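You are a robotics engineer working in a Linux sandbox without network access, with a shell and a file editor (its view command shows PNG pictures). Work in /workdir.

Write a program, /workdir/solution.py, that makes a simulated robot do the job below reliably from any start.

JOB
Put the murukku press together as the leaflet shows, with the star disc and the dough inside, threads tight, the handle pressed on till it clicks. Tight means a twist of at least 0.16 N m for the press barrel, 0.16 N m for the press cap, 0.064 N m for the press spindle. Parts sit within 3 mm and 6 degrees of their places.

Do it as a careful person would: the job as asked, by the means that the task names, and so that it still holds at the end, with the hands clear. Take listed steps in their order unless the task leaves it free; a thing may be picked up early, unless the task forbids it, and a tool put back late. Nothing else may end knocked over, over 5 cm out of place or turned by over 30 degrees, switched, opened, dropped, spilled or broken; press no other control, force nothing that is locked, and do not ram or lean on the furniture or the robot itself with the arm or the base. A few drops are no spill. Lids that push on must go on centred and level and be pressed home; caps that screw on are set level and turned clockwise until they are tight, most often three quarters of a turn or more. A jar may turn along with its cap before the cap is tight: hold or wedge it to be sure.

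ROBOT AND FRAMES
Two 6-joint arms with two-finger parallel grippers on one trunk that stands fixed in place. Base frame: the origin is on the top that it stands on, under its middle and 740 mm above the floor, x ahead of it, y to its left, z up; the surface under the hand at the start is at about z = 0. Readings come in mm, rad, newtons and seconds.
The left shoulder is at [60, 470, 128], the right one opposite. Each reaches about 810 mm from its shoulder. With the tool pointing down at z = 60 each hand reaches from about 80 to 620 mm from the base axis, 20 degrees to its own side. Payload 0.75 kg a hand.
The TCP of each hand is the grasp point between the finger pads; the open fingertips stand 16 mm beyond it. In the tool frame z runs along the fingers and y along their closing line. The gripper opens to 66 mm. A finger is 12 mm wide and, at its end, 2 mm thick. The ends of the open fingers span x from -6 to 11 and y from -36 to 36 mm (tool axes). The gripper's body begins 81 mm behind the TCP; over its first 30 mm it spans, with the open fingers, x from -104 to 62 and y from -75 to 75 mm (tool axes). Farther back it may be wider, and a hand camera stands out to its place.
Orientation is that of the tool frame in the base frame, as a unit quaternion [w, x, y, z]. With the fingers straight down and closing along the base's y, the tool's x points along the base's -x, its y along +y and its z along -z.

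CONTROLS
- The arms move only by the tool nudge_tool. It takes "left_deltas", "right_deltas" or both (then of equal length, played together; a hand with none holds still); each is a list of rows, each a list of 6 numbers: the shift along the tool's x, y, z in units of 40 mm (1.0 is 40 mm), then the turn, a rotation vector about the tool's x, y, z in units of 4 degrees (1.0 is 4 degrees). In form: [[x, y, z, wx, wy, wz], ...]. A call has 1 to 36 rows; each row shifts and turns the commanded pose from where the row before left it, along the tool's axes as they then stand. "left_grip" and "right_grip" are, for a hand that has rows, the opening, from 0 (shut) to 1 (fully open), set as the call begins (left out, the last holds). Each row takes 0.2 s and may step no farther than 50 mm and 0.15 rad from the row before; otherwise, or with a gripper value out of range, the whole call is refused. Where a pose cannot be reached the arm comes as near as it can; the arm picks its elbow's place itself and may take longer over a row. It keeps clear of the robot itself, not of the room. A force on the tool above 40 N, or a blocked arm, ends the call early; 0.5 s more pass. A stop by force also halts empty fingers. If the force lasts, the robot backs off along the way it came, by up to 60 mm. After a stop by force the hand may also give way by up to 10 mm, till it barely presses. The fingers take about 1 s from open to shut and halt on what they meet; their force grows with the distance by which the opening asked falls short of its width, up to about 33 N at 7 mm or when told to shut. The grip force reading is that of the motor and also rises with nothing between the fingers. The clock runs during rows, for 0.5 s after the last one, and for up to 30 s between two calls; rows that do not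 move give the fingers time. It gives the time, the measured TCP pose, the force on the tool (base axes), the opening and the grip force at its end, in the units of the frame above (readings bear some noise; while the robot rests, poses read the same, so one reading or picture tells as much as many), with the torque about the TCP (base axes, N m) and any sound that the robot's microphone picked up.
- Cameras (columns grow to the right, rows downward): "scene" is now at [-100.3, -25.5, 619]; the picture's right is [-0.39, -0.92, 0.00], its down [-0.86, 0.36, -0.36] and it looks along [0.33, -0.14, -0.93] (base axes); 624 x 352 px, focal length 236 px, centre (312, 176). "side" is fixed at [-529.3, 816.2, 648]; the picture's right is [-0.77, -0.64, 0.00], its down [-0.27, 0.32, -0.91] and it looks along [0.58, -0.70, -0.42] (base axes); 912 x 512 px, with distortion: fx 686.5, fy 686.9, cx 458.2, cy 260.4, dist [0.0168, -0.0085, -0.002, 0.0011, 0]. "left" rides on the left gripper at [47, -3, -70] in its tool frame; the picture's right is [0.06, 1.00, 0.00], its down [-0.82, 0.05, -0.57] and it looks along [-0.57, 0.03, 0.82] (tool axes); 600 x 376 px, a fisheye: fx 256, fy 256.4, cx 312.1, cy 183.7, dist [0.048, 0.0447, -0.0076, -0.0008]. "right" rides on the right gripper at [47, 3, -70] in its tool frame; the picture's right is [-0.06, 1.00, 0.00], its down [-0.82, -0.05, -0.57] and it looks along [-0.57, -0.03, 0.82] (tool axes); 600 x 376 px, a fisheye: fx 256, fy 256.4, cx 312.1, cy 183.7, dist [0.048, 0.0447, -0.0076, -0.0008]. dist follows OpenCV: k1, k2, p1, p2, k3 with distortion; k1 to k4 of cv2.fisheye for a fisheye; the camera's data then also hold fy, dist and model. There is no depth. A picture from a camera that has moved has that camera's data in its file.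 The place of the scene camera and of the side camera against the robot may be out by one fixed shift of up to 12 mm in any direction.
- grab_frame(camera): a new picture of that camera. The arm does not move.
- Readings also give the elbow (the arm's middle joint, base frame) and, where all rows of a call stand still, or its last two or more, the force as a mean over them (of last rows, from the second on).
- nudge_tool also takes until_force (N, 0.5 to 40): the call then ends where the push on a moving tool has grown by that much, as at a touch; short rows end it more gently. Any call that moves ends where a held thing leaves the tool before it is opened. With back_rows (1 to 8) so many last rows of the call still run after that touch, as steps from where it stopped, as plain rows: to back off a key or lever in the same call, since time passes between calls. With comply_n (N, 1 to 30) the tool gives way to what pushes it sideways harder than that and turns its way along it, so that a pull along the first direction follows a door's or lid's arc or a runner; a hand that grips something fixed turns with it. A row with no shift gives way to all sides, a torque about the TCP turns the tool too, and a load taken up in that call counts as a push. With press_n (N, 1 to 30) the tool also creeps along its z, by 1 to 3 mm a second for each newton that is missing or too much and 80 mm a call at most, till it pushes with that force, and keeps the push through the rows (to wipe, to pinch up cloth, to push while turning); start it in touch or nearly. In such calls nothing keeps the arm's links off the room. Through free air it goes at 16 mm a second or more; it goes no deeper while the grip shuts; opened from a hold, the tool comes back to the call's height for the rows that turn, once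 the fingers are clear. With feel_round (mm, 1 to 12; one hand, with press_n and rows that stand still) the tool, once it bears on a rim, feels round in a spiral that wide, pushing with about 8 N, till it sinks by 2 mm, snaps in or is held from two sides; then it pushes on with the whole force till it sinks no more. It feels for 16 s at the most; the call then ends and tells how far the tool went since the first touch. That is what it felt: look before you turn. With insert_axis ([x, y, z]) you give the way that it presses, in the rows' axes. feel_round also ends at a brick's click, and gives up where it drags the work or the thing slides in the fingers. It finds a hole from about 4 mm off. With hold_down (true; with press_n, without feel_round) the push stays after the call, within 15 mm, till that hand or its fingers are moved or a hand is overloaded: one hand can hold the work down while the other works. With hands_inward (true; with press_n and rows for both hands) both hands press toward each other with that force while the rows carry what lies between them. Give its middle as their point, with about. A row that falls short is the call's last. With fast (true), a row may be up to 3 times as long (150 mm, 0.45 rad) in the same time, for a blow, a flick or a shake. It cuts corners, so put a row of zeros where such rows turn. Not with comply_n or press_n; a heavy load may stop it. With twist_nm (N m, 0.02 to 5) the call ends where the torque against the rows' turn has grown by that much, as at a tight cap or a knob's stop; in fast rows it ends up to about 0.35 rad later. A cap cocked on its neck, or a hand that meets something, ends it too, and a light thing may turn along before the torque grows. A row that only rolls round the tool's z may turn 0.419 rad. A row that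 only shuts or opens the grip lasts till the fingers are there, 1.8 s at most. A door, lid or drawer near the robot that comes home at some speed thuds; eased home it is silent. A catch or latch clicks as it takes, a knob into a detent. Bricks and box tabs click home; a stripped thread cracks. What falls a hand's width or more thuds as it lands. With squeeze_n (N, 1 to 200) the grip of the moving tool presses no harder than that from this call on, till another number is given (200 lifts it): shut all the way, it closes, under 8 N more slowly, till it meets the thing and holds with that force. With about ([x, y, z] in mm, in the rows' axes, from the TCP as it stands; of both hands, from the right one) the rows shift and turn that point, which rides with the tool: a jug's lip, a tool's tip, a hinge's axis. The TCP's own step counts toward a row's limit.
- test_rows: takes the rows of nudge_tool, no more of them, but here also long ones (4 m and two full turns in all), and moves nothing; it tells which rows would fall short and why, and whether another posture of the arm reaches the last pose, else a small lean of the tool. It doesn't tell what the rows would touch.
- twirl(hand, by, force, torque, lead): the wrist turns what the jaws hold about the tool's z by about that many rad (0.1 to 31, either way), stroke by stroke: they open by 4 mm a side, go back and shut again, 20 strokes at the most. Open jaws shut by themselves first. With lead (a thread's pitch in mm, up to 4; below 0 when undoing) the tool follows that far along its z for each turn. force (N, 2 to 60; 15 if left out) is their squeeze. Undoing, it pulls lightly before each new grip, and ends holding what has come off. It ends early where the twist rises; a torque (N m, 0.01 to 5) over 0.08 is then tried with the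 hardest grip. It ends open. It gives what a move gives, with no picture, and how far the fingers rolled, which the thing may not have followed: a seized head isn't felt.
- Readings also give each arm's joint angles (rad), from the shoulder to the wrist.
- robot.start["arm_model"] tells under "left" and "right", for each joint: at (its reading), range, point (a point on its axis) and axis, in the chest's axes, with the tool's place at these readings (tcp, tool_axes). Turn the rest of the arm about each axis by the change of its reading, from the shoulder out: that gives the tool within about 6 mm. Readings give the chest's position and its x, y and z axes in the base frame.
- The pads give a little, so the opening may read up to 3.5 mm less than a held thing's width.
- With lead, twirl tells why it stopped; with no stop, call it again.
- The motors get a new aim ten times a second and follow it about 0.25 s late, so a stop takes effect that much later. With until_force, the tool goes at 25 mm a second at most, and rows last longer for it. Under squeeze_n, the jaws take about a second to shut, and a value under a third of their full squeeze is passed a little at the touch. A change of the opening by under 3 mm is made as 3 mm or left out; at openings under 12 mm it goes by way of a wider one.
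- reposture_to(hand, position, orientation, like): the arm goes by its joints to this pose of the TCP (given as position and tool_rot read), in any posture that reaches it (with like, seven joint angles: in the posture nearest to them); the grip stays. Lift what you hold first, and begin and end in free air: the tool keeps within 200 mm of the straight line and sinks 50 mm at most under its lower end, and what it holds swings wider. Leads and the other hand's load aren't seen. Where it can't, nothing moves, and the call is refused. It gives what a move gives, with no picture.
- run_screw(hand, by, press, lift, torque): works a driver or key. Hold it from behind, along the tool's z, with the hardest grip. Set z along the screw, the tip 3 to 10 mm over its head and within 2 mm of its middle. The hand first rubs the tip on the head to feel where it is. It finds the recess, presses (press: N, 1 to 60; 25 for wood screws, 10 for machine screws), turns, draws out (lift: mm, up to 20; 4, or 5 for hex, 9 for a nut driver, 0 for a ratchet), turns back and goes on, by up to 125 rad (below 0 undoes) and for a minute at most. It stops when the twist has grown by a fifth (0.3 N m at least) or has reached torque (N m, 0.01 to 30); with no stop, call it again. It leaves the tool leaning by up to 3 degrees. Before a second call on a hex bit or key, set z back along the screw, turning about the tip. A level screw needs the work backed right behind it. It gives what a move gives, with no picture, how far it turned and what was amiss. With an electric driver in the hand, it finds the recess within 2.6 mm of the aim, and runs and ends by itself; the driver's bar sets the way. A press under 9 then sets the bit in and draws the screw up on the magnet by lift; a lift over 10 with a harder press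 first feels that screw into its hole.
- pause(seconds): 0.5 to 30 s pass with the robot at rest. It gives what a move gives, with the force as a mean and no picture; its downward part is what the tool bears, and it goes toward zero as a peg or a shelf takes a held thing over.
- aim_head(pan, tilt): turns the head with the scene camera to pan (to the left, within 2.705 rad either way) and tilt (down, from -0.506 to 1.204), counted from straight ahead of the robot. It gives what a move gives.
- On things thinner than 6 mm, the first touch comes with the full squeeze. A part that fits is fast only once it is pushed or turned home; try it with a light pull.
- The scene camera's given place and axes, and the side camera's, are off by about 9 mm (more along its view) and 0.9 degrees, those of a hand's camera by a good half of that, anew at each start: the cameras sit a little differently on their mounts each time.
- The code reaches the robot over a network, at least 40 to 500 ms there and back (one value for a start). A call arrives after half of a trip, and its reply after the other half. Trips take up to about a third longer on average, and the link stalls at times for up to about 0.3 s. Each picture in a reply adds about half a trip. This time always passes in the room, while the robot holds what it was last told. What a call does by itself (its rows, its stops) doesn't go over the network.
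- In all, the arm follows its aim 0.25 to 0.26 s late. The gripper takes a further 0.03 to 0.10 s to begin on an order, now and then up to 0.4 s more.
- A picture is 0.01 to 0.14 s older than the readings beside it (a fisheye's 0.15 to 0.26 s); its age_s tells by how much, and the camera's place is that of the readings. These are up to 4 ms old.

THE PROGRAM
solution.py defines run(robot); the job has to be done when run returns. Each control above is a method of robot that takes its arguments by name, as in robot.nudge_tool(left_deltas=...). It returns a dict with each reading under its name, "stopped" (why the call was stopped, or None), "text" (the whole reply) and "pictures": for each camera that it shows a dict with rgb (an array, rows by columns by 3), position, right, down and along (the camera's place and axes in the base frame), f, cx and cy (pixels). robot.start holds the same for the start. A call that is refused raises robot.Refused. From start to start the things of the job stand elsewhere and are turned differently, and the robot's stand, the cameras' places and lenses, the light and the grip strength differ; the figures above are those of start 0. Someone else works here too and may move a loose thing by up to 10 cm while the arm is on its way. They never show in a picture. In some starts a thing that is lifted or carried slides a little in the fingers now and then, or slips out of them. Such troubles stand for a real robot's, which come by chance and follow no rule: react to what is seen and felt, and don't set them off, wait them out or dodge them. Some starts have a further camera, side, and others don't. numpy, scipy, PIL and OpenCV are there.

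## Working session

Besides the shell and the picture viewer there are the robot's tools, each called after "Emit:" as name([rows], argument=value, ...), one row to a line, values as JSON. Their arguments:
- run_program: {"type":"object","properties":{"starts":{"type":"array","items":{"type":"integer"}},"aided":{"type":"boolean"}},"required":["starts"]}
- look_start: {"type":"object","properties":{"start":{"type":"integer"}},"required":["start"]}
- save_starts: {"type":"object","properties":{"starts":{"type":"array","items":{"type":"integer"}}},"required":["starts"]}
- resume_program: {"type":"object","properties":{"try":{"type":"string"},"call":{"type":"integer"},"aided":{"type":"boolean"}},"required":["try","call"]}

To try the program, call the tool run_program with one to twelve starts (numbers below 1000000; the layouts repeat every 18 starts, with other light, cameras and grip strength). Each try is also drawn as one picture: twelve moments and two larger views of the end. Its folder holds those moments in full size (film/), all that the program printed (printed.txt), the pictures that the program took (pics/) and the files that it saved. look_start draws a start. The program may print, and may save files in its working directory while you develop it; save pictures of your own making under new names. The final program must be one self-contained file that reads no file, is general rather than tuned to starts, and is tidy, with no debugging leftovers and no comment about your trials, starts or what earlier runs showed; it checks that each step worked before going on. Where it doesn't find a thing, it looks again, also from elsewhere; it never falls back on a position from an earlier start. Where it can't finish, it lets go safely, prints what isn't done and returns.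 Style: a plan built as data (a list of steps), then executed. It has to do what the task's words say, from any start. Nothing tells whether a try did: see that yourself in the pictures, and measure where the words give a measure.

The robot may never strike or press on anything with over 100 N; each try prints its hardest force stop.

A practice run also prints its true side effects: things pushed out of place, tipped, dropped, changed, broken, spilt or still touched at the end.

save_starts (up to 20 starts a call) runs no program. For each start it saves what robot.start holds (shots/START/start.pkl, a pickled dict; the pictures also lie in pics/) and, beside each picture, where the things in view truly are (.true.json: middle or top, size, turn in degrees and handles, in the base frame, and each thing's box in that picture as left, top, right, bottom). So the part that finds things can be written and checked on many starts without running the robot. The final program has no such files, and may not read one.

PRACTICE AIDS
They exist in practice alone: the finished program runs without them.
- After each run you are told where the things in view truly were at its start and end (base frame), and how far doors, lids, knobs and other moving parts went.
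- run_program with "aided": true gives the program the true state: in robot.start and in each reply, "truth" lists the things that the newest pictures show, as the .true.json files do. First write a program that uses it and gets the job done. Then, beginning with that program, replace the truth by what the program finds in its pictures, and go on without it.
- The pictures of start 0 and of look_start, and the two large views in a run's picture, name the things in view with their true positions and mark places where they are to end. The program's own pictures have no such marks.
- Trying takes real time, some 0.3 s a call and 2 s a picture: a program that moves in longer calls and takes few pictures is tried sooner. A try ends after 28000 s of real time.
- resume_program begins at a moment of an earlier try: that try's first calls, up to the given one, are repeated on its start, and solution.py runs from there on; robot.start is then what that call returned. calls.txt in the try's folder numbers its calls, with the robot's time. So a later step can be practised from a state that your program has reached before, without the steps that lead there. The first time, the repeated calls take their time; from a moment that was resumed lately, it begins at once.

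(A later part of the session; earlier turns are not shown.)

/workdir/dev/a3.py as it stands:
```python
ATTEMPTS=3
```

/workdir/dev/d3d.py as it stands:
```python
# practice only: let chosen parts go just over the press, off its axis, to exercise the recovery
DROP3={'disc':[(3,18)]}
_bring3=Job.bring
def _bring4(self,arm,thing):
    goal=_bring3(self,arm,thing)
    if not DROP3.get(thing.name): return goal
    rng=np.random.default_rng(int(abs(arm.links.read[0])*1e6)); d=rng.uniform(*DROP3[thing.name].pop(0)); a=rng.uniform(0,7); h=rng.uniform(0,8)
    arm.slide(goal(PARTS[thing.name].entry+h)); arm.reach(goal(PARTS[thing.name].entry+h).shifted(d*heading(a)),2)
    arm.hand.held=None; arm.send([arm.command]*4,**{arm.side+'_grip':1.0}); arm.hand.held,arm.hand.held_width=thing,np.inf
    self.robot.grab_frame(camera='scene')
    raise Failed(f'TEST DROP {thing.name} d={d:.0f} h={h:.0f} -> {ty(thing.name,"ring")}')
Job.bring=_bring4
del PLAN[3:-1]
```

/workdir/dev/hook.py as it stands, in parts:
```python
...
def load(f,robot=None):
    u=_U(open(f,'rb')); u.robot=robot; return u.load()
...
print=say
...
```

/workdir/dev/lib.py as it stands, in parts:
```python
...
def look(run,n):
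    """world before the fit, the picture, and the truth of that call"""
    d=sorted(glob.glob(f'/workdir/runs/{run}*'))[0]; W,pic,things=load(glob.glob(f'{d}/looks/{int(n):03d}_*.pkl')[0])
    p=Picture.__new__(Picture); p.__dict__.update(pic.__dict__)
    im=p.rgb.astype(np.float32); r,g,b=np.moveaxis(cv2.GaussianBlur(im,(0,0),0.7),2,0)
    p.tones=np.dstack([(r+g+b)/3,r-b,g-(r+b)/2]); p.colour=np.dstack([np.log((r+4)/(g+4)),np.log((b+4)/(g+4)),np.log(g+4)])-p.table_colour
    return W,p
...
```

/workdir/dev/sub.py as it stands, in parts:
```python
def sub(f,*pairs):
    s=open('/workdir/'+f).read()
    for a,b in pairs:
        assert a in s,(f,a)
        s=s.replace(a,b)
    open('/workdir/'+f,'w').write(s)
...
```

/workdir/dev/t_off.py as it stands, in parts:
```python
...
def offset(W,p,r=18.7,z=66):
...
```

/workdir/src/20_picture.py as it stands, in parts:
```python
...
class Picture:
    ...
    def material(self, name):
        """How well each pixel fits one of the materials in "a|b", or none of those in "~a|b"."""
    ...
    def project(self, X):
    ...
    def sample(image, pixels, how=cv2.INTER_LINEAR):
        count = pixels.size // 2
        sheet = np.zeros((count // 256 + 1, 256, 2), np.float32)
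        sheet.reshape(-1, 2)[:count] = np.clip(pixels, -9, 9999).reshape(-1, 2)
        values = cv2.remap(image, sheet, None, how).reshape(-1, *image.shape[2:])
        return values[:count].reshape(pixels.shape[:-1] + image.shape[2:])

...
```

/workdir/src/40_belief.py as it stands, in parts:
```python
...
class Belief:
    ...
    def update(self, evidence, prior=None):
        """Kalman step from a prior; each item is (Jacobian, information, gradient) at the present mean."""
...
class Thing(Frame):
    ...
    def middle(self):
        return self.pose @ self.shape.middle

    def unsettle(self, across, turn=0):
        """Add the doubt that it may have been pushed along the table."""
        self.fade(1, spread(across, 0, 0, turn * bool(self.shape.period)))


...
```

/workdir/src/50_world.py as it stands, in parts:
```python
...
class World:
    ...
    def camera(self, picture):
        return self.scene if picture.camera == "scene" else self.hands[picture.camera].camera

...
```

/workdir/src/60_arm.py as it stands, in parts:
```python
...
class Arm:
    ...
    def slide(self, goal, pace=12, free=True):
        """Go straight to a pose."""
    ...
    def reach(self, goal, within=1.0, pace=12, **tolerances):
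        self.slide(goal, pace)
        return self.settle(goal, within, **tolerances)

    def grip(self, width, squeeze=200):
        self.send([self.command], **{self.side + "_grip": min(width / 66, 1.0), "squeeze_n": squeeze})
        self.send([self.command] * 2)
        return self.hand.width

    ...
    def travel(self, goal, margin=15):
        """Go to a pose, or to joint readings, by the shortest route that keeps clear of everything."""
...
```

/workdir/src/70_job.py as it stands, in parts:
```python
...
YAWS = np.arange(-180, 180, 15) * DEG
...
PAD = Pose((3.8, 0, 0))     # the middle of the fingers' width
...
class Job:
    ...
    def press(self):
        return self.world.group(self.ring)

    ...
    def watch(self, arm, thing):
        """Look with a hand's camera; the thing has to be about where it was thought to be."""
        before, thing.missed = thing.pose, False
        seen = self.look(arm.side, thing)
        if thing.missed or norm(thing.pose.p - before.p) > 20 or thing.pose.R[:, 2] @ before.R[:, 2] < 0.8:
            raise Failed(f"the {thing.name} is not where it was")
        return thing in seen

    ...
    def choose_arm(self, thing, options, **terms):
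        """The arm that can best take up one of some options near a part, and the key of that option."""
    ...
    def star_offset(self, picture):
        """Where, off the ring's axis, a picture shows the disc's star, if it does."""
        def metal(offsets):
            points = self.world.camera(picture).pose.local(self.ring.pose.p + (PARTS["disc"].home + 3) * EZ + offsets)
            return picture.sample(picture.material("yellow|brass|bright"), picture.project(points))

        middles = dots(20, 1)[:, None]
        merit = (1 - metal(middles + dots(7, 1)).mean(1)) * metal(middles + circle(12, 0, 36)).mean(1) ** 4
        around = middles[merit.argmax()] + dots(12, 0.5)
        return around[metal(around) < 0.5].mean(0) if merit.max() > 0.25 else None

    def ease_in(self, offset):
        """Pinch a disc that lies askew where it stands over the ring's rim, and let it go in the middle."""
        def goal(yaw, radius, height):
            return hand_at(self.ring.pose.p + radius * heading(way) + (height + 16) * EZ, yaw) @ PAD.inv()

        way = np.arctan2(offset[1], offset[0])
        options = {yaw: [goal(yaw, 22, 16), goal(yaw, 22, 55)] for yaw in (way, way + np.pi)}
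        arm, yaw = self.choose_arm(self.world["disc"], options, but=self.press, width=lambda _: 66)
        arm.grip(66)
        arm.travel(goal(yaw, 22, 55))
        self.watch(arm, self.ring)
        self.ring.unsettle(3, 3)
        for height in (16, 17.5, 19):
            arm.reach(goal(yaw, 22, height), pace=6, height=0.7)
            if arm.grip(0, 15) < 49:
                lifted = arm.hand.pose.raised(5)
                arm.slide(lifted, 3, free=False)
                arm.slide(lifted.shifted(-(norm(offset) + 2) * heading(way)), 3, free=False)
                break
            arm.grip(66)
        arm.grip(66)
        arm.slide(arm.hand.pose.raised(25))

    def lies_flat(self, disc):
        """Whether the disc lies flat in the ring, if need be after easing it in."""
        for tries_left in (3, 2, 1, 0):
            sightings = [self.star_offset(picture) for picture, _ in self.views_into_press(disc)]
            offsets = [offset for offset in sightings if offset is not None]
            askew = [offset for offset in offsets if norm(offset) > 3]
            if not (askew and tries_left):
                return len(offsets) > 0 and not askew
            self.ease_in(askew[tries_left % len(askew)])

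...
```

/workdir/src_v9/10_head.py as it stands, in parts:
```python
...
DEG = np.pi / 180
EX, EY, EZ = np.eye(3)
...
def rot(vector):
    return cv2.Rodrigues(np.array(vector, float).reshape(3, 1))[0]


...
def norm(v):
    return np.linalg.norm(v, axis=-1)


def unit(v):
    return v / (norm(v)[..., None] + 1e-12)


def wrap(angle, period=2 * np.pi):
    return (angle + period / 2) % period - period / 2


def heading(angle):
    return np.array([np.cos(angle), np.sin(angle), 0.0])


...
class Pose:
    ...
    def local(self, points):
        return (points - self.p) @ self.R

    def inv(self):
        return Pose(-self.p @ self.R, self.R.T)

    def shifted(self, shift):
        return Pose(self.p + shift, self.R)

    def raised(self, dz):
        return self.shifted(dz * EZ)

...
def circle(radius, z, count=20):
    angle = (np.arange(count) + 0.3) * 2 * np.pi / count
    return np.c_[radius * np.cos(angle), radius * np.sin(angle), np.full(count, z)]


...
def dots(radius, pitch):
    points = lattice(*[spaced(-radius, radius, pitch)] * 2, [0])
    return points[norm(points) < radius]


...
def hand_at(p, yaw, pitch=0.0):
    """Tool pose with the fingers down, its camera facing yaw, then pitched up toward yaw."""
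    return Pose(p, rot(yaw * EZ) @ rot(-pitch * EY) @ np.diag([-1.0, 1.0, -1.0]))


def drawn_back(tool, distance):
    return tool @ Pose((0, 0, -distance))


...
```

```bash
cd /workdir && for s in 66 65 60; do echo == $s; grep "star \[\|star None\|left_grip: 0.0, squeeze_n: 15" runs/063_start$s/calls.log | sed 's/nudge //;s/ t=\[[^]]*\]//' | cut -c1-130; done;  python3 - <<'EOF'
import sys; sys.path.insert(0,'/workdir/dev')
EOF
sed -n 1,40p dev/lib.py
```

```text
== 66
26 {left: 1, left_grip: 0.0, squeeze_n: 15} t=51.6 p=[16.7,220.0,34.0] f=[0.2,0.5,2.6] w=46.8 g=13.0 
>>> @54 star [3.1 2.1] disc@54 [130, -15] yaw-76 z-1 t21 ring@54 [128, -20] yaw-54 z0 t0
>>> @56 star [0.6 3.4] disc@56 [130, -15] yaw-76 z-1 t21 ring@56 [128, -20] yaw-54 z0 t0
65 {left: 1, left_grip: 0.0, squeeze_n: 15} t=116.2 p=[140.9,8.7,35.1] f=[0.1,1.7,1.1] w=0.0 g=0.1 
>>> @73 star [-0.2 -0.1] disc@73 [119, -23] yaw-83 z4 t0 ring@73 [120, -22] yaw-63 z0 t0
>>> @75 star [-0.1 -0.9] disc@75 [119, -23] yaw-83 z4 t0 ring@75 [120, -22] yaw-63 z0 t0
>>> @77 star [-0.2 -1.1] disc@77 [119, -23] yaw-83 z4 t0 ring@77 [120, -22] yaw-63 z0 t0
>>> @79 star [-0.4 -0.2] disc@79 [119, -23] yaw-83 z4 t0 ring@79 [120, -22] yaw-63 z0 t0
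== 65
60 {left: 1, left_grip: 0.0, squeeze_n: 15} t=117.1 p=[34.1,235.3,33.9] f=[-1.0,0.4,-0.1] w=46.9 g=12.6 
>>> @97 star [-10.7   4.4] disc@97 [169, -44] yaw-60 z16 t0 ring@97 [156, -35] yaw93 z0 t0
>>> @99 star [  9.7 -10.2] disc@99 [169, -44] yaw-60 z16 t0 ring@99 [156, -35] yaw93 z0 t0
106 {left: 1, left_grip: 0.0, squeeze_n: 15} t=195.9 p=[174.0,-50.2,32.3] f=[-1.0,2.1,-1.4] w=0.0 g=25.8 
>>> @114 star [-0.2 -4.7] disc@114 [162, -27] yaw-83 z1 t17 ring@114 [164, -22] yaw96 z0 t0
>>> @116 star [-0.3 -3.6] disc@116 [162, -27] yaw-83 z1 t17 ring@116 [164, -22] yaw96 z0 t0
124 {left: 1, left_grip: 0.0, squeeze_n: 15} t=233.8 p=[165.1,-42.7,29.0] f=[0.7,0.0,-0.4] w=0.0 g=17.3 
>>> @132 star [ 0.8 -0.4] disc@132 [165, -23] yaw-84 z4 t0 ring@132 [164, -22] yaw96 z0 t0
>>> @134 star [ 1.4 -0.5] disc@134 [165, -23] yaw-84 z4 t0 ring@134 [164, -22] yaw96 z0 t0
>>> @136 star [ 1.3 -0.5] disc@136 [165, -23] yaw-84 z4 t0 ring@136 [164, -22] yaw96 z0 t0
>>> @138 star [ 0.6 -0.3] disc@138 [165, -23] yaw-84 z4 t0 ring@138 [164, -22] yaw96 z0 t0
== 60
25 {left: 1, left_grip: 0.0, squeeze_n: 15} t=50.5 p=[24.3,224.2,37.4] f=[-0.3,0.5,0.8] w=46.9 g=12.7 
>>> @53 star [-0.2  5. ] disc@53 [102, 18] yaw47 z-2 t24 ring@53 [104, 12] yaw-81 z0 t0
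>>> @55 star [-0.1  7.3] disc@55 [102, 18] yaw47 z-2 t24 ring@55 [104, 12] yaw-81 z0 t0
>>> @59 star [-0.2  4.7] disc@59 [102, 18] yaw47 z-2 t24 ring@59 [104, 12] yaw-81 z0 t0
>>> @61 star [-0.1  6.2] disc@61 [102, 18] yaw47 z-2 t24 ring@61 [104, 12] yaw-81 z0 t0
import glob,sys,pickle,json,time
for _f in sorted(glob.glob('/workdir/src/*.py')): exec(compile(open(_f).read(),_f,'exec'))
np.set_printoptions(precision=2,suppress=True,linewidth=170)
TN={'press foot ring':'ring','star disc':'disc','roll of dough':'dough','press piston':'piston','press barrel':'barrel','press cap':'cap','press spindle':'spindle','press handle':'handle','steel saucer':'saucer','spindle holder':'spindle holder','disc holder':'disc holder','murukku press leaflet':'leaflet'}
def truth(T):
    o={}
    for t in T:
        if t['name'] in TN:
            n=TN[t['name']]; p=np.array([*t['centre'][:2],t['foot_top_z'][0]]); y=t['yaw']*DEG
            if n=='leaflet': y+=np.pi/2; p=p-82*heading(y)
            o[n]=upright(p,y)
    return o
def start_truth(st):
    return truth([t for f in glob.glob(f'/workdir/shots/{st}/pics/*.true.json') for t in json.load(open(f))['things']])
def draw(W,pic,sights=None,scale=2,patches=False):
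    im=cv2.resize((255*(pic.rgb[...,::-1]/255.)**.75).astype(np.uint8),None,fx=scale,fy=scale,interpolation=cv2.INTER_CUBIC)
    for s in (W.sights if sights is None else sights):
        v=s.camera.pose.inv()@s.thing.pose
        for u in pic.project(v@s.X): cv2.circle(im,tuple(np.round((u+.5)*scale-.5).astype(int)),1,(0,255,0),-1)
        if patches:
            for k,(m,p) in enumerate(s.patches):
                for u in pic.project(v@p): cv2.circle(im,tuple(np.round((u+.5)*scale-.5).astype(int)),1,[(0,0,255),(255,0,255),(255,255,0),(0,255,255)][k%4],-1)
    return im
_h=open('/workdir/dev/hook.py').read(); exec(_h[:_h.index('REC=None')])
def look(run,n):
    """world before the fit, the picture, and the truth of that call"""
    d=sorted(glob.glob(f'/workdir/runs/{run}*'))[0]; W,pic,things=load(glob.glob(f'{d}/looks/{int(n):03d}_*.pkl')[0])
    p=Picture.__new__(Picture); p.__dict__.update(pic.__dict__)
    im=p.rgb.astype(np.float32); r,g,b=np.moveaxis(cv2.GaussianBlur(im,(0,0),0.7),2,0)
    p.tones=np.dstack([(r+g+b)/3,r-b,g-(r+b)/2]); p.colour=np.dstack([np.log((r+4)/(g+4)),np.log((b+4)/(g+4)),np.log(g+4)])-p.table_colour
    return W,p
def looks(run):
    d=sorted(glob.glob(f'/workdir/runs/{run}*'))[0]; return sorted((int(f.split('/')[-1].split('_')[0]),f.split('_')[-1][:-4]) for f in glob.glob(d+'/looks/*.pkl'))
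def polar(W,pic,pose,z,r0,r1,ppm=20):
    """plane z of a thing, unwrapped; the angle begins at the side away from the camera"""
    cam=W.camera(pic).pose; e=pose.local(cam.p); a=np.arctan2(e[1],e[0])+np.pi+np.linspace(0,2*np.pi,720)
    r=np.arange(r0,r1,1/ppm)[:,None]; X=np.stack([r*np.cos(a),r*np.sin(a),0*r*a+z],-1)
    im=pic.sample(pic.rgb[...,::-1].copy(),pic.project(cam.local(pose@X)),cv2.INTER_CUBIC).copy()
    for k in range(int(np.ceil(r0)),int(r1)+1):
        y=int((k-r0)*ppm); im[y:y+1,::12]=(0,255,0); cv2.putText(im,str(k),(2,y+4),0,.35,(0,255,255),1)
```

```bash
cd /workdir && cp src/70_job.py /tmp/70_pinch.py && cat > /tmp/e.py <<'EOF'
s=open('src/70_job.py').read()
a=s.index('    def ease_in('); b=s.index('    def lies_flat(')
s=s[:a]+'''    def ease_in(self, offset):
        """Push a disc's raised edge off the ring's rim with one finger, while the other backs the ring."""
        def goal(key, height):
            way, side = key
            pose = hand_at(self.ring.pose.p + (height + 11) * EZ - 2 * heading(way), way + side) @ PAD.inv()
            return Pose(pose.p, rot(10 * DEG * heading(way - np.pi / 2)) @ pose.R)

        toward = np.arctan2(offset[1], offset[0])
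        ways = [way for way in toward + YAWS[9:16] if abs(wrap(way - self.ring.pose.yaw, np.pi)) > 28 * DEG]
        options = {key: [goal(key, 17), goal(key, 55)] for key in itertools.product(ways, (np.pi / 2, -np.pi / 2))}
        arm, key = self.choose_arm(self.world["disc"], options, but=self.press, width=lambda _: 66,
                                   penalty=lambda key: 60 * abs(key[0] - toward))
        arm.grip(66)
        arm.travel(goal(key, 55))
        self.watch(arm, self.ring)
        for height in (16.5, 18, 19.5):
            arm.reach(goal(key, height), pace=6, height=0.7)
            over_rim = arm.grip(44) < 55
            arm.grip(66)
            if over_rim:
                break
        self.ring.unsettle(3, 3)
        arm.slide(goal(key, 45))

'''+s[b:]
open('src/70_job.py','w').write(s)
EOF
python3 /tmp/e.py; sed -i 's/(3,18)/(8,14)/' dev/d3d.py; ./build.py dev/hook.py dev/d3d.py dev/a3.py; python3 - <<'EOF'
exec(open('/workdir/dev/lib.py').read())
way=0.3
for side in (np.pi/2,-np.pi/2):
    pose=hand_at((17+11)*EZ-2*heading(way),way+side)@PAD.inv(); pose=Pose(pose.p,rot(10*DEG*heading(way-np.pi/2))@pose.R)
    for w in (33,28):
        t=pose@np.array([[3.8,w,16],[3.8,-w,16]]); print(t@heading(way),t[:,2])
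print(YAWS[9:16]/DEG)
EOF
```

```text
[-31.7  33.3] [ 6.5 18. ]
[-26.8  28.4] [ 7.4 17.1]
[ 33.3 -31.7] [18.   6.5]
[ 28.4 -26.8] [17.1  7.4]
[-45. -30. -15.   0.  15.  30.  45.]
```

Emit:
run_program(starts=[66,60,62,65,64], aided=true)

```text
start 66: the program ran to its end; ended at 463 s after 255 calls; force stops 0; side effects: none; picture: runs/064_start66/film.png
truly, at the start (base frame, mm): press foot ring middle [128.0, -20.0, 12.0], turned -54.0 degrees; star disc middle [7.0, 208.0, 28.0], turned -94.0 degrees; roll of dough middle [167.0, 305.0, 40.0], turned -91.0 degrees; press piston middle [-74.0, -104.0, 16.0], turned -104.0 degrees; press barrel middle [206.0, 176.0, 53.0], turned -78.0 degrees; press cap middle [-3.0, -304.0, 13.0], turned -120.0 degrees; press spindle middle [199.0, -159.0, 63.0], turned -119.0 degrees; press handle middle [143.0, -259.0, 28.0], turned -119.0 degrees; murukku press leaflet middle [416.0, -52.0, 133.0], turned -102.0 degrees; spindle holder middle [162.0, -224.0, 19.0], turned -119.0 degrees; steel saucer middle [167.0, 305.0, 6.0], turned -91.0 degrees; ribbon disc middle [2.0, 125.0, 28.0], turned -94.0 degrees; disc holder middle [7.0, 208.0, 13.0], turned -94.0 degrees; fine-hole disc middle [12.0, 291.0, 28.0], turned -94.0 degrees
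truly, at the end (base frame, mm): press foot ring middle [125.0, -52.0, 12.0], turned -55.0 degrees; star disc middle [124.0, -46.0, 13.0], turned -79.0 degrees; roll of dough middle [167.0, 305.0, 40.0], turned -91.0 degrees; press piston middle [-74.0, -104.0, 16.0], turned -104.0 degrees; press barrel middle [206.0, 176.0, 53.0], turned -78.0 degrees; press cap middle [-3.0, -304.0, 13.0], turned -120.0 degrees; press spindle middle [199.0, -159.0, 63.0], turned -119.0 degrees; press handle middle [143.0, -259.0, 28.0], turned -119.0 degrees; steel saucer middle [167.0, 305.0, 6.0], turned -91.0 degrees; spindle holder middle [162.0, -224.0, 19.0], turned -119.0 degrees; fine-hole disc middle [12.0, 291.0, 28.0], turned -94.0 degrees; disc holder middle [7.0, 208.0, 13.0], turned -94.0 degrees; ribbon disc middle [2.0, 125.0, 28.0], turned -94.0 degrees; murukku press leaflet middle [416.0, -52.0, 133.0], turned -102.0 degrees
@43 lay the star disc into the ring: TEST DROP disc d=12 h=7 -> disc@43 [127, -13] yaw-79 z1 t24 ring@43 [128, -20] yaw-54 z0 t0
@112 lay the star disc into the ring: the left hand met something
@252 lay the star disc into the ring: the disc does not sit in its place
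@255 Not done: lay the star disc into the ring; take the hands away

start 60: the program ran to its end; ended at 345 s after 185 calls; force stops 0; side effects: none; picture: runs/064_start60/film.png
truly, at the start (base frame, mm): press foot ring middle [104.0, 12.0, 12.0], turned -81.0 degrees; star disc middle [20.0, 223.0, 28.0], turned -85.0 degrees; roll of dough middle [177.0, 268.0, 40.0], turned -89.0 degrees; press piston middle [67.0, -160.0, 16.0], turned -66.0 degrees; press barrel middle [131.0, 130.0, 53.0], turned -103.0 degrees; press cap middle [-29.0, -282.0, 13.0], turned -60.0 degrees; press spindle middle [203.0, -135.0, 63.0], turned -88.0 degrees; press handle middle [207.0, -250.0, 28.0], turned -88.0 degrees; murukku press leaflet middle [366.0, 98.0, 133.0], turned -91.0 degrees; spindle holder middle [205.0, -210.0, 19.0], turned -88.0 degrees; steel saucer middle [177.0, 268.0, 6.0], turned -89.0 degrees; ribbon disc middle [27.0, 141.0, 28.0], turned -85.0 degrees; disc holder middle [20.0, 223.0, 13.0], turned -85.0 degrees; fine-hole disc middle [14.0, 306.0, 28.0], turned -85.0 degrees
truly, at the end (base frame, mm): press foot ring middle [98.0, -3.0, 12.0], turned -73.0 degrees; star disc middle [103.0, -6.0, 13.0], turned 64.0 degrees; roll of dough middle [177.0, 268.0, 40.0], turned -89.0 degrees; press piston middle [67.0, -160.0, 16.0], turned -66.0 degrees; press barrel middle [131.0, 130.0, 53.0], turned -103.0 degrees; press cap middle [-29.0, -282.0, 13.0], turned -60.0 degrees; press spindle middle [203.0, -135.0, 63.0], turned -88.0 degrees; press handle middle [207.0, -250.0, 28.0], turned -88.0 degrees; steel saucer middle [177.0, 268.0, 6.0], turned -89.0 degrees; spindle holder middle [205.0, -210.0, 19.0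], turned -88.0 degrees; fine-hole disc middle [14.0, 306.0, 28.0], turned -85.0 degrees; disc holder middle [20.0, 223.0, 13.0], turned -85.0 degrees; ribbon disc middle [27.0, 141.0, 28.0], turned -85.0 degrees; murukku press leaflet middle [366.0, 98.0, 133.0], turned -91.0 degrees
@42 lay the star disc into the ring: TEST DROP disc d=14 h=3 -> disc@42 [108, 8] yaw54 z1 t21 ring@42 [104, 12] yaw-81 z0 t0
@158 lay the star disc into the ring: the fingers missed the disc
@183 lay the star disc into the ring: no room for the left hand
@185 Not done: lay the star disc into the ring; take the hands away

start 62: the program ran to its end; ended at 540 s after 300 calls; force stops 0; side effects: none; picture: runs/064_start62/film.png
truly, at the start (base frame, mm): press foot ring middle [114.0, -23.0, 12.0], turned -101.0 degrees; star disc middle [22.0, 217.0, 28.0], turned -116.0 degrees; roll of dough middle [224.0, 286.0, 40.0], turned -75.0 degrees; press piston middle [-17.0, -161.0, 16.0], turned -96.0 degrees; press barrel middle [229.0, 112.0, 53.0], turned -91.0 degrees; press cap middle [-8.0, -288.0, 13.0], turned -62.0 degrees; press spindle middle [259.0, -150.0, 63.0], turned -95.0 degrees; press handle middle [248.0, -265.0, 28.0], turned -95.0 degrees; murukku press leaflet middle [465.0, -5.0, 133.0], turned -102.0 degrees; steel saucer middle [224.0, 286.0, 6.0], turned -75.0 degrees; spindle holder middle [252.0, -225.0, 19.0], turned -95.0 degrees; fine-hole disc middle [59.0, 292.0, 28.0], turned -116.0 degrees; disc holder middle [22.0, 217.0, 13.0], turned -116.0 degrees; ribbon disc middle [-15.0, 143.0, 28.0], turned -116.0 degrees
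truly, at the end (base frame, mm): press foot ring middle [137.0, -8.0, 12.0], turned -95.0 degrees; star disc middle [142.0, -7.0, 13.0], turned -67.0 degrees; roll of dough middle [224.0, 286.0, 40.0], turned -75.0 degrees; press piston middle [-17.0, -161.0, 16.0], turned -96.0 degrees; press barrel middle [229.0, 112.0, 53.0], turned -91.0 degrees; press cap middle [-8.0, -288.0, 13.0], turned -62.0 degrees; press spindle middle [259.0, -150.0, 63.0], turned -95.0 degrees; press handle middle [248.0, -265.0, 28.0], turned -95.0 degrees; fine-hole disc middle [59.0, 292.0, 28.0], turned -116.0 degrees; steel saucer middle [224.0, 286.0, 6.0], turned -75.0 degrees; spindle holder middle [252.0, -225.0, 19.0], turned -95.0 degrees; disc holder middle [22.0, 217.0, 13.0], turned -116.0 degrees; ribbon disc middle [-15.0, 143.0, 28.0], turned -116.0 degrees; murukku press leaflet middle [465.0, -5.0, 133.0], turned -102.0 degrees
@44 lay the star disc into the ring: TEST DROP disc d=10 h=6 -> disc@44 [120, -19] yaw-53 z0 t27 ring@44 [114, -23] yaw-101 z0 t0
@173 lay the star disc into the ring: the fingers missed the disc
@296 lay the star disc into the ring: the fingers missed the disc
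@300 Not done: lay the star disc into the ring; take the hands away

start 65: the program ran to its end; ended at 278 s after 149 calls; force stops 0; side effects: none; picture: runs/064_start65/film.png
truly, at the start (base frame, mm): press foot ring middle [158.0, -60.0, 12.0], turned -87.0 degrees; star disc middle [30.0, 230.0, 28.0], turned -91.0 degrees; roll of dough middle [280.0, 225.0, 40.0], turned -61.0 degrees; press piston middle [16.0, -155.0, 16.0], turned -115.0 degrees; press barrel middle [209.0, 74.0, 53.0], turned -66.0 degrees; press cap middle [-8.0, -297.0, 13.0], turned -78.0 degrees; press spindle middle [206.0, -201.0, 63.0], turned -103.0 degrees; press handle middle [179.0, -313.0, 28.0], turned -103.0 degrees; murukku press leaflet middle [427.0, -145.0, 133.0], turned -87.0 degrees; steel saucer middle [280.0, 225.0, 6.0], turned -61.0 degrees; spindle holder middle [189.0, -274.0, 19.0], turned -103.0 degrees; ribbon disc middle [29.0, 147.0, 28.0], turned -91.0 degrees; disc holder middle [30.0, 230.0, 13.0], turned -91.0 degrees; fine-hole disc middle [32.0, 313.0, 28.0], turned -91.0 degrees
truly, at the end (base frame, mm): 
@74 lay the star disc into the ring: TEST DROP disc d=10 h=5 -> disc@74 [152, -33] yaw-56 z-2 t23 ring@74 [158, -32] yaw92 z0 t0
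@149 The press is assembled.

start 64: the program ran to its end; ended at 438 s after 230 calls; force stops 0; side effects: none; picture: runs/064_start64/film.png
truly, at the start (base frame, mm): press foot ring middle [188.0, 62.0, 12.0], turned -105.0 degrees; star disc middle [29.0, 210.0, 28.0], turned -81.0 degrees; roll of dough middle [323.0, 367.0, 40.0], turned -119.0 degrees; press piston middle [98.0, -90.0, 16.0], turned -120.0 degrees; press barrel middle [209.0, 195.0, 53.0], turned -83.0 degrees; press cap middle [-39.0, -184.0, 13.0], turned -93.0 degrees; press spindle middle [219.0, -72.0, 63.0], turned -102.0 degrees; press handle middle [196.0, -185.0, 28.0], turned -102.0 degrees; steel saucer middle [323.0, 367.0, 6.0], turned -119.0 degrees; spindle holder middle [204.0, -146.0, 19.0], turned -102.0 degrees
truly, at the end (base frame, mm): press foot ring middle [138.0, -2.0, 12.0], turned -113.0 degrees; star disc middle [144.0, 0.0, 13.0], turned -69.0 degrees; roll of dough middle [323.0, 367.0, 40.0], turned -119.0 degrees; press piston middle [98.0, -90.0, 16.0], turned -120.0 degrees; press barrel middle [209.0, 195.0, 53.0], turned -83.0 degrees; press cap middle [-38.0, -184.0, 13.0], turned -94.0 degrees; press spindle middle [219.0, -72.0, 63.0], turned -102.0 degrees; press handle middle [196.0, -185.0, 28.0], turned -102.0 degrees; steel saucer middle [323.0, 367.0, 6.0], turned -119.0 degrees; fine-hole disc middle [16.0, 292.0, 28.0], turned -81.0 degrees; spindle holder middle [204.0, -146.0, 19.0], turned -102.0 degrees; disc holder middle [29.0, 210.0, 13.0], turned -81.0 degrees; ribbon disc middle [42.0, 128.0, 28.0], turned -81.0 degrees; murukku press leaflet middle [414.0, 23.0, 133.0], turned -96.0 degrees
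@81 lay the star disc into the ring: TEST DROP disc d=11 h=3 -> disc@81 [144, 3] yaw-56 z2 t22 ring@81 [139, 0] yaw-105 z0 t0
@205 lay the star disc into the ring: the fingers missed the disc
@226 lay the star disc into the ring: the disc cannot be made out
@230 Not done: lay the star disc into the ring; take the hands away
```

```bash
cd /workdir && for s in 66 62; do echo == $s; grep -A1 "star \[\|star None\|left_grip: 0.67" runs/064_start$s/calls.log | grep "star\|left: 2}" | sed 's/nudge //;s/ t=\[[^]]*\]//' | cut -c1-110 | head -16; done; python3 - <<'EOF'
import pickle,numpy as np
np.set_printoptions(precision=2,suppress=True)
for r in ('064_start66','064_start62','064_start60','064_start64','059_start62','059_start60','060_start62'):
    c=pickle.load(open(f'/workdir/runs/{r}/calls.pkl','rb'))
    for n,name,k,rep in c:
        T={t['name']:t for t in rep.get('truth',[])}
        if 'star disc' in T and T['star disc']['tilt']>10 and T['star disc']['centre'][2]<20:
            print(r,n,{a:b for a,b in T['star disc'].items() if a not in('name','box')},T['press foot ring']['centre']); break
EOF
```

```text
== 66
>>> @53 star [  3.4 -15.7] disc@53 [127, -13] yaw-79 z1 t24 ring@53 [128, -20] yaw-54 z0 t0
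>>> @55 star [0.8 6. ] disc@55 [127, -13] yaw-79 z1 t24 ring@55 [128, -20] yaw-54 z0 t0
65 {left: 2} t=114.9 p=[140.4,-12.3,28.8] f=[1.5,-1.2,2.7] w=58.6 g=32.4 
75 {left: 2} t=133.2 p=[139.6,-12.8,36.6] f=[0.4,1.1,-0.1] w=43.9 g=0.1 
>>> @80 star [0.7 6.2] disc@80 [127, -16] yaw-80 z1 t24 ring@80 [128, -22] yaw-54 z0 t0
>>> @82 star [  0.7 -19.7] disc@82 [127, -16] yaw-80 z1 t24 ring@82 [128, -22] yaw-54 z0 t0
90 {left: 2} t=164.0 p=[139.4,-14.0,28.8] f=[1.1,-1.8,3.7] w=58.6 g=33.0 
99 {left: 2} t=176.5 p=[140.0,-15.5,36.9] f=[0.9,-2.7,0.4] w=43.9 g=0.1 
>>> @104 star [0.6 6. ] disc@104 [126, -25] yaw-80 z1 t24 ring@104 [128, -31] yaw-53 z0 t0
>>> @106 star [ -1.4 -19.3] disc@106 [126, -25] yaw-80 z1 t24 ring@106 [128, -31] yaw-53 z0 t0
>>> @117 star [0.7 6.3] disc@117 [126, -26] yaw-80 z1 t24 ring@117 [128, -32] yaw-53 z0 t0
>>> @119 star [  3.9 -19.7] disc@119 [126, -26] yaw-80 z1 t24 ring@119 [128, -32] yaw-53 z0 t0
131 {left: 2} t=234.5 p=[133.6,-18.5,25.3] f=[-0.3,1.3,-0.6] w=44.2 g=0.3 
>>> @136 star [-3.   6.1] disc@136 [126, -34] yaw-81 z1 t24 ring@136 [127, -40] yaw-55 z0 t0
>>> @138 star [-1.9  4.2] disc@138 [126, -34] yaw-81 z1 t24 ring@138 [127, -40] yaw-55 z0 t0
146 {left: 2} t=266.8 p=[139.4,-33.4,29.2] f=[-0.2,-2.0,4.4] w=58.6 g=33.1 
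== 62
>>> @54 star [7.3 1.8] disc@54 [120, -19] yaw-53 z0 t27 ring@54 [114, -23] yaw-101 z0 t0
>>> @56 star [7.8 4.3] disc@56 [120, -19] yaw-53 z0 t27 ring@56 [114, -23] yaw-101 z0 t0
63 {left: 2} t=113.5 p=[113.1,-25.1,31.4] f=[-0.5,1.7,2.8] w=57.6 g=33.0 
71 {left: 2} t=128.3 p=[113.0,-25.1,32.8] f=[0.8,-0.6,2.2] w=58.0 g=33.0 
80 {left: 2} t=144.7 p=[113.2,-24.8,32.8] f=[-0.3,-2.0,3.3] w=57.6 g=33.0 
>>> @85 star [5.8 0.3] disc@85 [120, -19] yaw-55 z1 t21 ring@85 [115, -21] yaw-97 z0 t0
>>> @87 star [6.3 2.3] disc@87 [120, -19] yaw-55 z1 t21 ring@87 [115, -21] yaw-97 z0 t0
99 {left: 2} t=181.3 p=[113.8,-23.0,33.1] f=[-0.7,0.1,3.0] w=58.0 g=32.9 
105 {left: 2} t=192.9 p=[114.2,-23.3,34.3] f=[-1.1,1.6,3.9] w=57.6 g=33.0 
110 {left: 2} t=203.0 p=[114.0,-23.5,34.1] f=[0.2,-2.5,3.7] w=57.6 g=32.9 
>>> @115 star [5.9 0.6] disc@115 [121, -18] yaw-55 z1 t20 ring@115 [116, -20] yaw-97 z0 t0
>>> @117 star [6.2 2.7] disc@117 [121, -18] yaw-55 z1 t20 ring@117 [116, -20] yaw-97 z0 t0
124 {left: 2} t=232.7 p=[114.7,-22.5,31.9] f=[-2.0,-0.7,2.8] w=57.6 g=32.8 
130 {left: 2} t=244.4 p=[114.4,-22.8,33.2] f=[-1.5,1.2,4.4] w=57.2 g=33.6 
140 {left: 2} t=258.2 p=[113.9,-22.2,35.2] f=[-0.8,-1.3,-0.1] w=44.3 g=0.0 
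>>> @145 star [6.9 0.7] disc@145 [128, -16] yaw-58 z1 t21 ring@145 [124, -18] yaw-99 z0 t0Traceback (most recent call last):
  File "<stdin>", line 4, in <module>
FileNotFoundError: [Errno 2] No such file or directory: '/workdir/runs/059_start60/calls.pkl'
```

```bash
cd /workdir && cat > /tmp/e.py <<'EOF'
s=open('src/70_job.py').read()
a=s.index('    def ease_in('); b=s.index('    def lies_flat(')
s=s[:a]+'''    def ease_in(self, offset):
        """With the fingertips on the ring's rim, pinch a disc that lies askew. Lift it, and let it go in the middle."""
        def goal(key, height):
            way, facing, pitch = key
            return drawn_back(hand_at(self.ring.pose.p + 10 * heading(way) + height * EZ, way + facing, pitch), 16) @ PAD.inv()

        toward = np.arctan2(offset[1], offset[0])
        keys = itertools.product(toward + np.array([0, -15, 15]) * DEG, (0, np.pi), np.array([0, -15, 15]) * DEG)
        arm, key = self.choose_arm(self.world["disc"], {key: [goal(key, 16), goal(key, 55)] for key in keys},
                                   but=self.press, width=lambda _: 55,
                                   penalty=lambda key: 100 * (abs(key[0] - toward) + abs(key[2])))
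        arm.grip(55)
        arm.travel(goal(key, 55))
        self.watch(arm, self.ring)
        arm.reach(goal(key, 24), pace=6)
        self.ring.unsettle(3, 3)
        arm.slide(goal(key, 13), 3, free=False)
        arm.press(1)
        arm.grip(0, 15)
        lifted = arm.hand.pose.raised(8)
        arm.slide(lifted, 3, free=False)
        arm.slide(lifted.shifted(-offset - unit(offset)), 3)
        arm.grip(60)
        arm.slide(arm.hand.pose.raised(25))

'''+s[b:]
open('src/70_job.py','w').write(s)
EOF
python3 /tmp/e.py; ./build.py dev/hook.py dev/d3d.py dev/a3.py;  B=@200,40,420,240; python3 sheet.py 064_start66 53$B 55$B 80$B 82$B 106$B 119$B -c 3 -s 1.0
```

```text
(no output)
```

View /workdir/v/a.png

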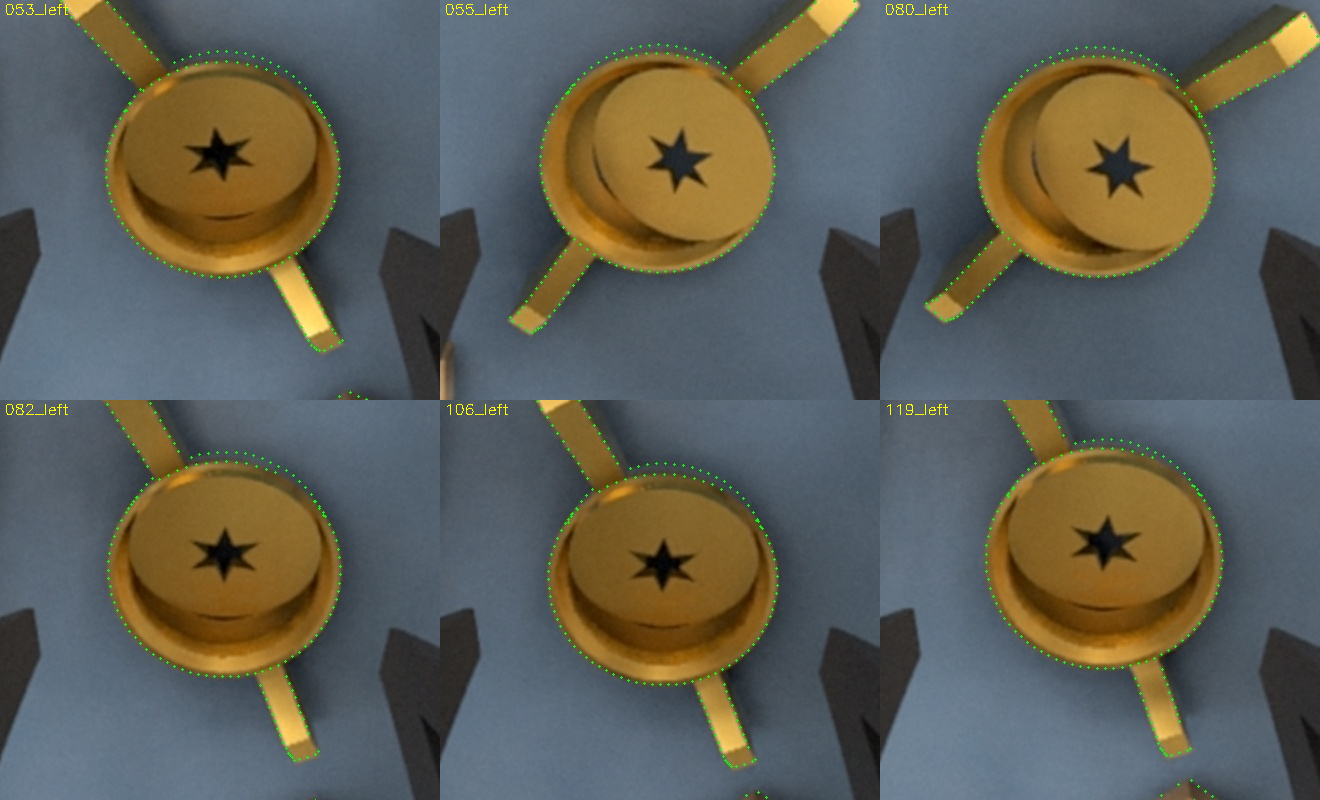

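```bash
cd /workdir && grep -n "MATERIALS" -A22 src/20_picture.py | head -70
```

```text
10:MATERIALS = {
11-    "table": lambda a, b, g: band(a, -0.2, -0.1, 0.1, 0.2) * ramp(b, -0.22, -0.1) * ramp(g, -1.0, -0.6),
12-    "brass": lambda a, b, g: band(a, 0.05, 0.15, 0.68, 0.82) * ramp(b, -0.5, -0.72),
13-    "yellow": lambda a, b, g: band(a, 0.05, 0.15, 0.65, 0.78) * ramp(b, -0.65, -0.85),
14-    "red": lambda a, b, g: ramp(a, 0.6, 0.85) * ramp(b, -0.62, -0.45),
15-    "brown": lambda a, b, g: (band(a, 0.15, 0.25, 0.7, 0.8) * band(1.3 * a + b, 0.12, 0.19, 0.45, 0.6)
16-                              * ramp(g, 0.3, 0.05)),
17-    "wood": lambda a, b, g: band(a, 0.25, 0.35, 0.58, 0.7) * band(b, -0.9, -0.75, -0.4, -0.28),
18-    "dough": lambda a, b, g: band(a, 0.1, 0.2, 0.43, 0.53) * band(b, -0.8, -0.66, -0.42, -0.3),
19-    "grey": lambda a, b, g: (band(a, 0.06, 0.15, 0.32, 0.42) * band(b, -0.48, -0.36, -0.12, -0.04)
20-                             * ramp(g, -0.6, -0.25)),
21-    "steel": lambda a, b, g: band(a, 0.07, 0.13, 0.32, 0.4) * band(b, -0.42, -0.34, -0.11, -0.05) * ramp(g, -1.2, -0.8),
22-    "white": lambda a, b, g: band(a, 0.06, 0.15, 0.34, 0.42) * ramp(b, -0.45, -0.36) * ramp(g, 0.2, 0.4),
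23-    "dark": lambda a, b, g: ramp(g, -0.3, -0.8) * ramp(a, 0.5, 0.35),
24-    "lit": lambda a, b, g: ramp(g, -0.75, -0.35),
25-    "bright": lambda a, b, g: ramp(g, -0.1, 0.3),
26-    "cool": lambda a, b, g: ramp(b, -0.5, -0.35) * ramp(a, 0.5, 0.38),
27-}
28-
29-
30-class Picture:
31-    """One camera frame: its lens, its colours and its edges. Points are in the camera's axes."""
32-
--
72:            fits = [MATERIALS[m](*channels) for m in name.split("|")]
73-            self.maps[name] = np.max(fits, axis=0).astype(np.float32)
74-        return self.maps[name]
75-
76-    def over_table(self, pixels):
77-        top = cv2.morphologyEx((self.material("table") > 0.7).astype(np.uint8), cv2.MORPH_OPEN, np.ones((7, 7)))
78-        if top.any():
79-            cv2.fillConvexPoly(top, cv2.convexHull(cv2.findNonZero(top)), 1)
80-        return self.sample(top & self.usable, pixels, cv2.INTER_NEAREST) > 0
81-
82-    def grain(self, blur):
83-        """The direction of the edges, as cosine and sine of twice the normal's angle."""
84-        if blur not in self.maps:
85-            dy, dx = np.gradient(self.tones, axis=(0, 1))
86-            grain = np.dstack([(dx * dx - dy * dy).sum(2), (2 * dx * dy).sum(2)])
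87-            grain = cv2.GaussianBlur(grain / (norm(grain)[..., None] + 25), (0, 0), blur)
88-            self.maps[blur] = grain * max(1, blur / 2)
89-        return self.maps[blur]
90-
91-    def _bend(self, angle):
92-        k, square = self.lens, angle * angle
93-        return angle * (1 + square * (k[0] + square * (k[1] + square * (k[2] + square * k[3]))))
94-
```

```bash
cd /workdir && cat > dev/t_star3.py <<'EOF'
exec(open('/workdir/dev/lib.py').read())
import re,os
def f(W,pic,mat,thr,reach,z):
    def metal(offsets):
        points = W.camera(pic).pose.local(W['ring'].pose.p + z * EZ + offsets)
        return pic.sample(mat(pic), pic.project(points))
    middles = dots(reach, 1)[:, None]
    merit = (1 - metal(middles + dots(5, 1)).mean(1)) * metal(middles + circle(12, 0, 36)).mean(1) ** 4
    around = middles[merit.argmax()] + dots(11, 0.5)
    return around[metal(around) < 0.5].mean(0)[:2], merit.max()
M={'old':lambda p:p.material("yellow|brass|bright"),
   'new':lambda p:np.maximum(1-p.material("cool"),p.material("bright"))}
rows=[]
for d in sorted(glob.glob('/workdir/runs/05[2-9]*')+glob.glob('/workdir/runs/06[0-4]*')):
    if not os.path.exists(d+'/calls.log'): continue
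    L=[l for l in open(d+'/calls.log') if re.match(r'>>> @\d+ star',l)][:6]
    for l in L:
        n=int(l.split()[1][1:]); m=re.findall(r'\[(-?\d+), (-?\d+)\] yaw\S+ z(\S+) t(\d+)',l)
        if len(m)<2: continue
        true=np.array(m[0][:2],float)-np.array(m[1][:2],float)
        try: W,p=look(d.split('/')[-1],n)
        except Exception as e: continue
        W.update(p,(W['ring'],))
        o=[f(W,p,M[k],0.25,20,7) for k in M]
        rows.append((d[-11:],n,true,int(m[0][3]),o))
for k,name in enumerate(M):
    bad=[(r[0],r[1],r[2],r[3],r[4][k][0].round(1),round(float(r[4][k][1]),2)) for r in rows if not norm(r[4][k][0]-r[2])<4.5]
    print(name,len(rows),'bad',len(bad)); [print('  ',*b) for b in bad[:12]]
    print(' merit',np.percentile([r[4][k][1] for r in rows],[0,2,10,50]))
    print(' flat',np.sort([norm(r[4][k][0]) for r in rows if r[3]<5 and norm(r[2])<4])[-6:],'askew',np.sort([norm(r[4][k][0]) for r in rows if r[3]>5])[:8])
EOF
OMP_NUM_THREADS=1 python3 dev/t_star3.py 2>&1 | grep -v Warn | tail -40
```

```text
  return around[metal(around) < 0.5].mean(0)[:2], merit.max()
  ret = um.true_divide(
old 174 bad 6
   059_start65 93 [-16.  -7.] 0 [-18.1 -12.1] 0.76
   059_start65 95 [-16.  -7.] 0 [-21.1  -9.4] 0.61
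   059_start68 95 [10.  0.] 33 [-12.   -0.5] 0.6
   059_start68 111 [10.  2.] 33 [-11.9  -2.3] 0.62
   059_start71 137 [17.  6.] 0 [-12.    1.4] 0.57
   063_start65 97 [13. -9.] 0 [-1.8 12.9] 0.52
 merit [0.4 0.5 0.6 0.9]
 flat [2.  2.  2.  2.  2.2 2.3] askew [2.8 2.8 3.3 3.4 3.6 3.7 3.7 3.8]
new 174 bad 11
   058_start60 54 [ 5. -2.] 20 [ 9.5 -5. ] 0.11
   059_start65 93 [-16.  -7.] 0 [ 4.7 11.3] 0.49
   059_start65 95 [-16.  -7.] 0 [8.1 8.1] 0.48
   059_start68 95 [10.  0.] 33 [-12.1  -0.5] 0.56
   059_start68 111 [10.  2.] 33 [-12.2  -1.7] 0.61
   059_start71 137 [17.  6.] 0 [-11.9   0.8] 0.61
   060_start65 97 [ 4. -2.] 17 [ 2.2 -6.9] 0.09
   060_start65 112 [ 4. -2.] 17 [nan nan] 0.01
   061_start62 91 [ 0. -5.] 21 [nan nan] 0.0
   063_start65 97 [13. -9.] 0 [-10.9   4.3] 0.53
   064_start60 54 [ 4. -4.] 21 [nan nan] 0.06
 merit [0.  0.1 0.4 0.7]
 flat [2.1 2.1 2.2 2.3 2.4 2.5] askew [2.8 2.9 3.4 3.5 3.6 3.7 3.8 3.9]
```

```bash
cd /workdir && cat > /tmp/e.py <<'EOF'
import sys; sys.path.insert(0,'dev')
from sub import *
sub('src/70_job.py',('metal(middles + dots(7, 1))','metal(middles + dots(5, 1))'),('middles[merit.argmax()] + dots(12, 0.5)','middles[merit.argmax()] + dots(11, 0.5)'),('if norm(offset) > 3]','if norm(offset) > 2.7]'))
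EOF
python3 /tmp/e.py; ./build.py dev/hook.py dev/d3d.py dev/a3.py
```

```text
(no output)
```

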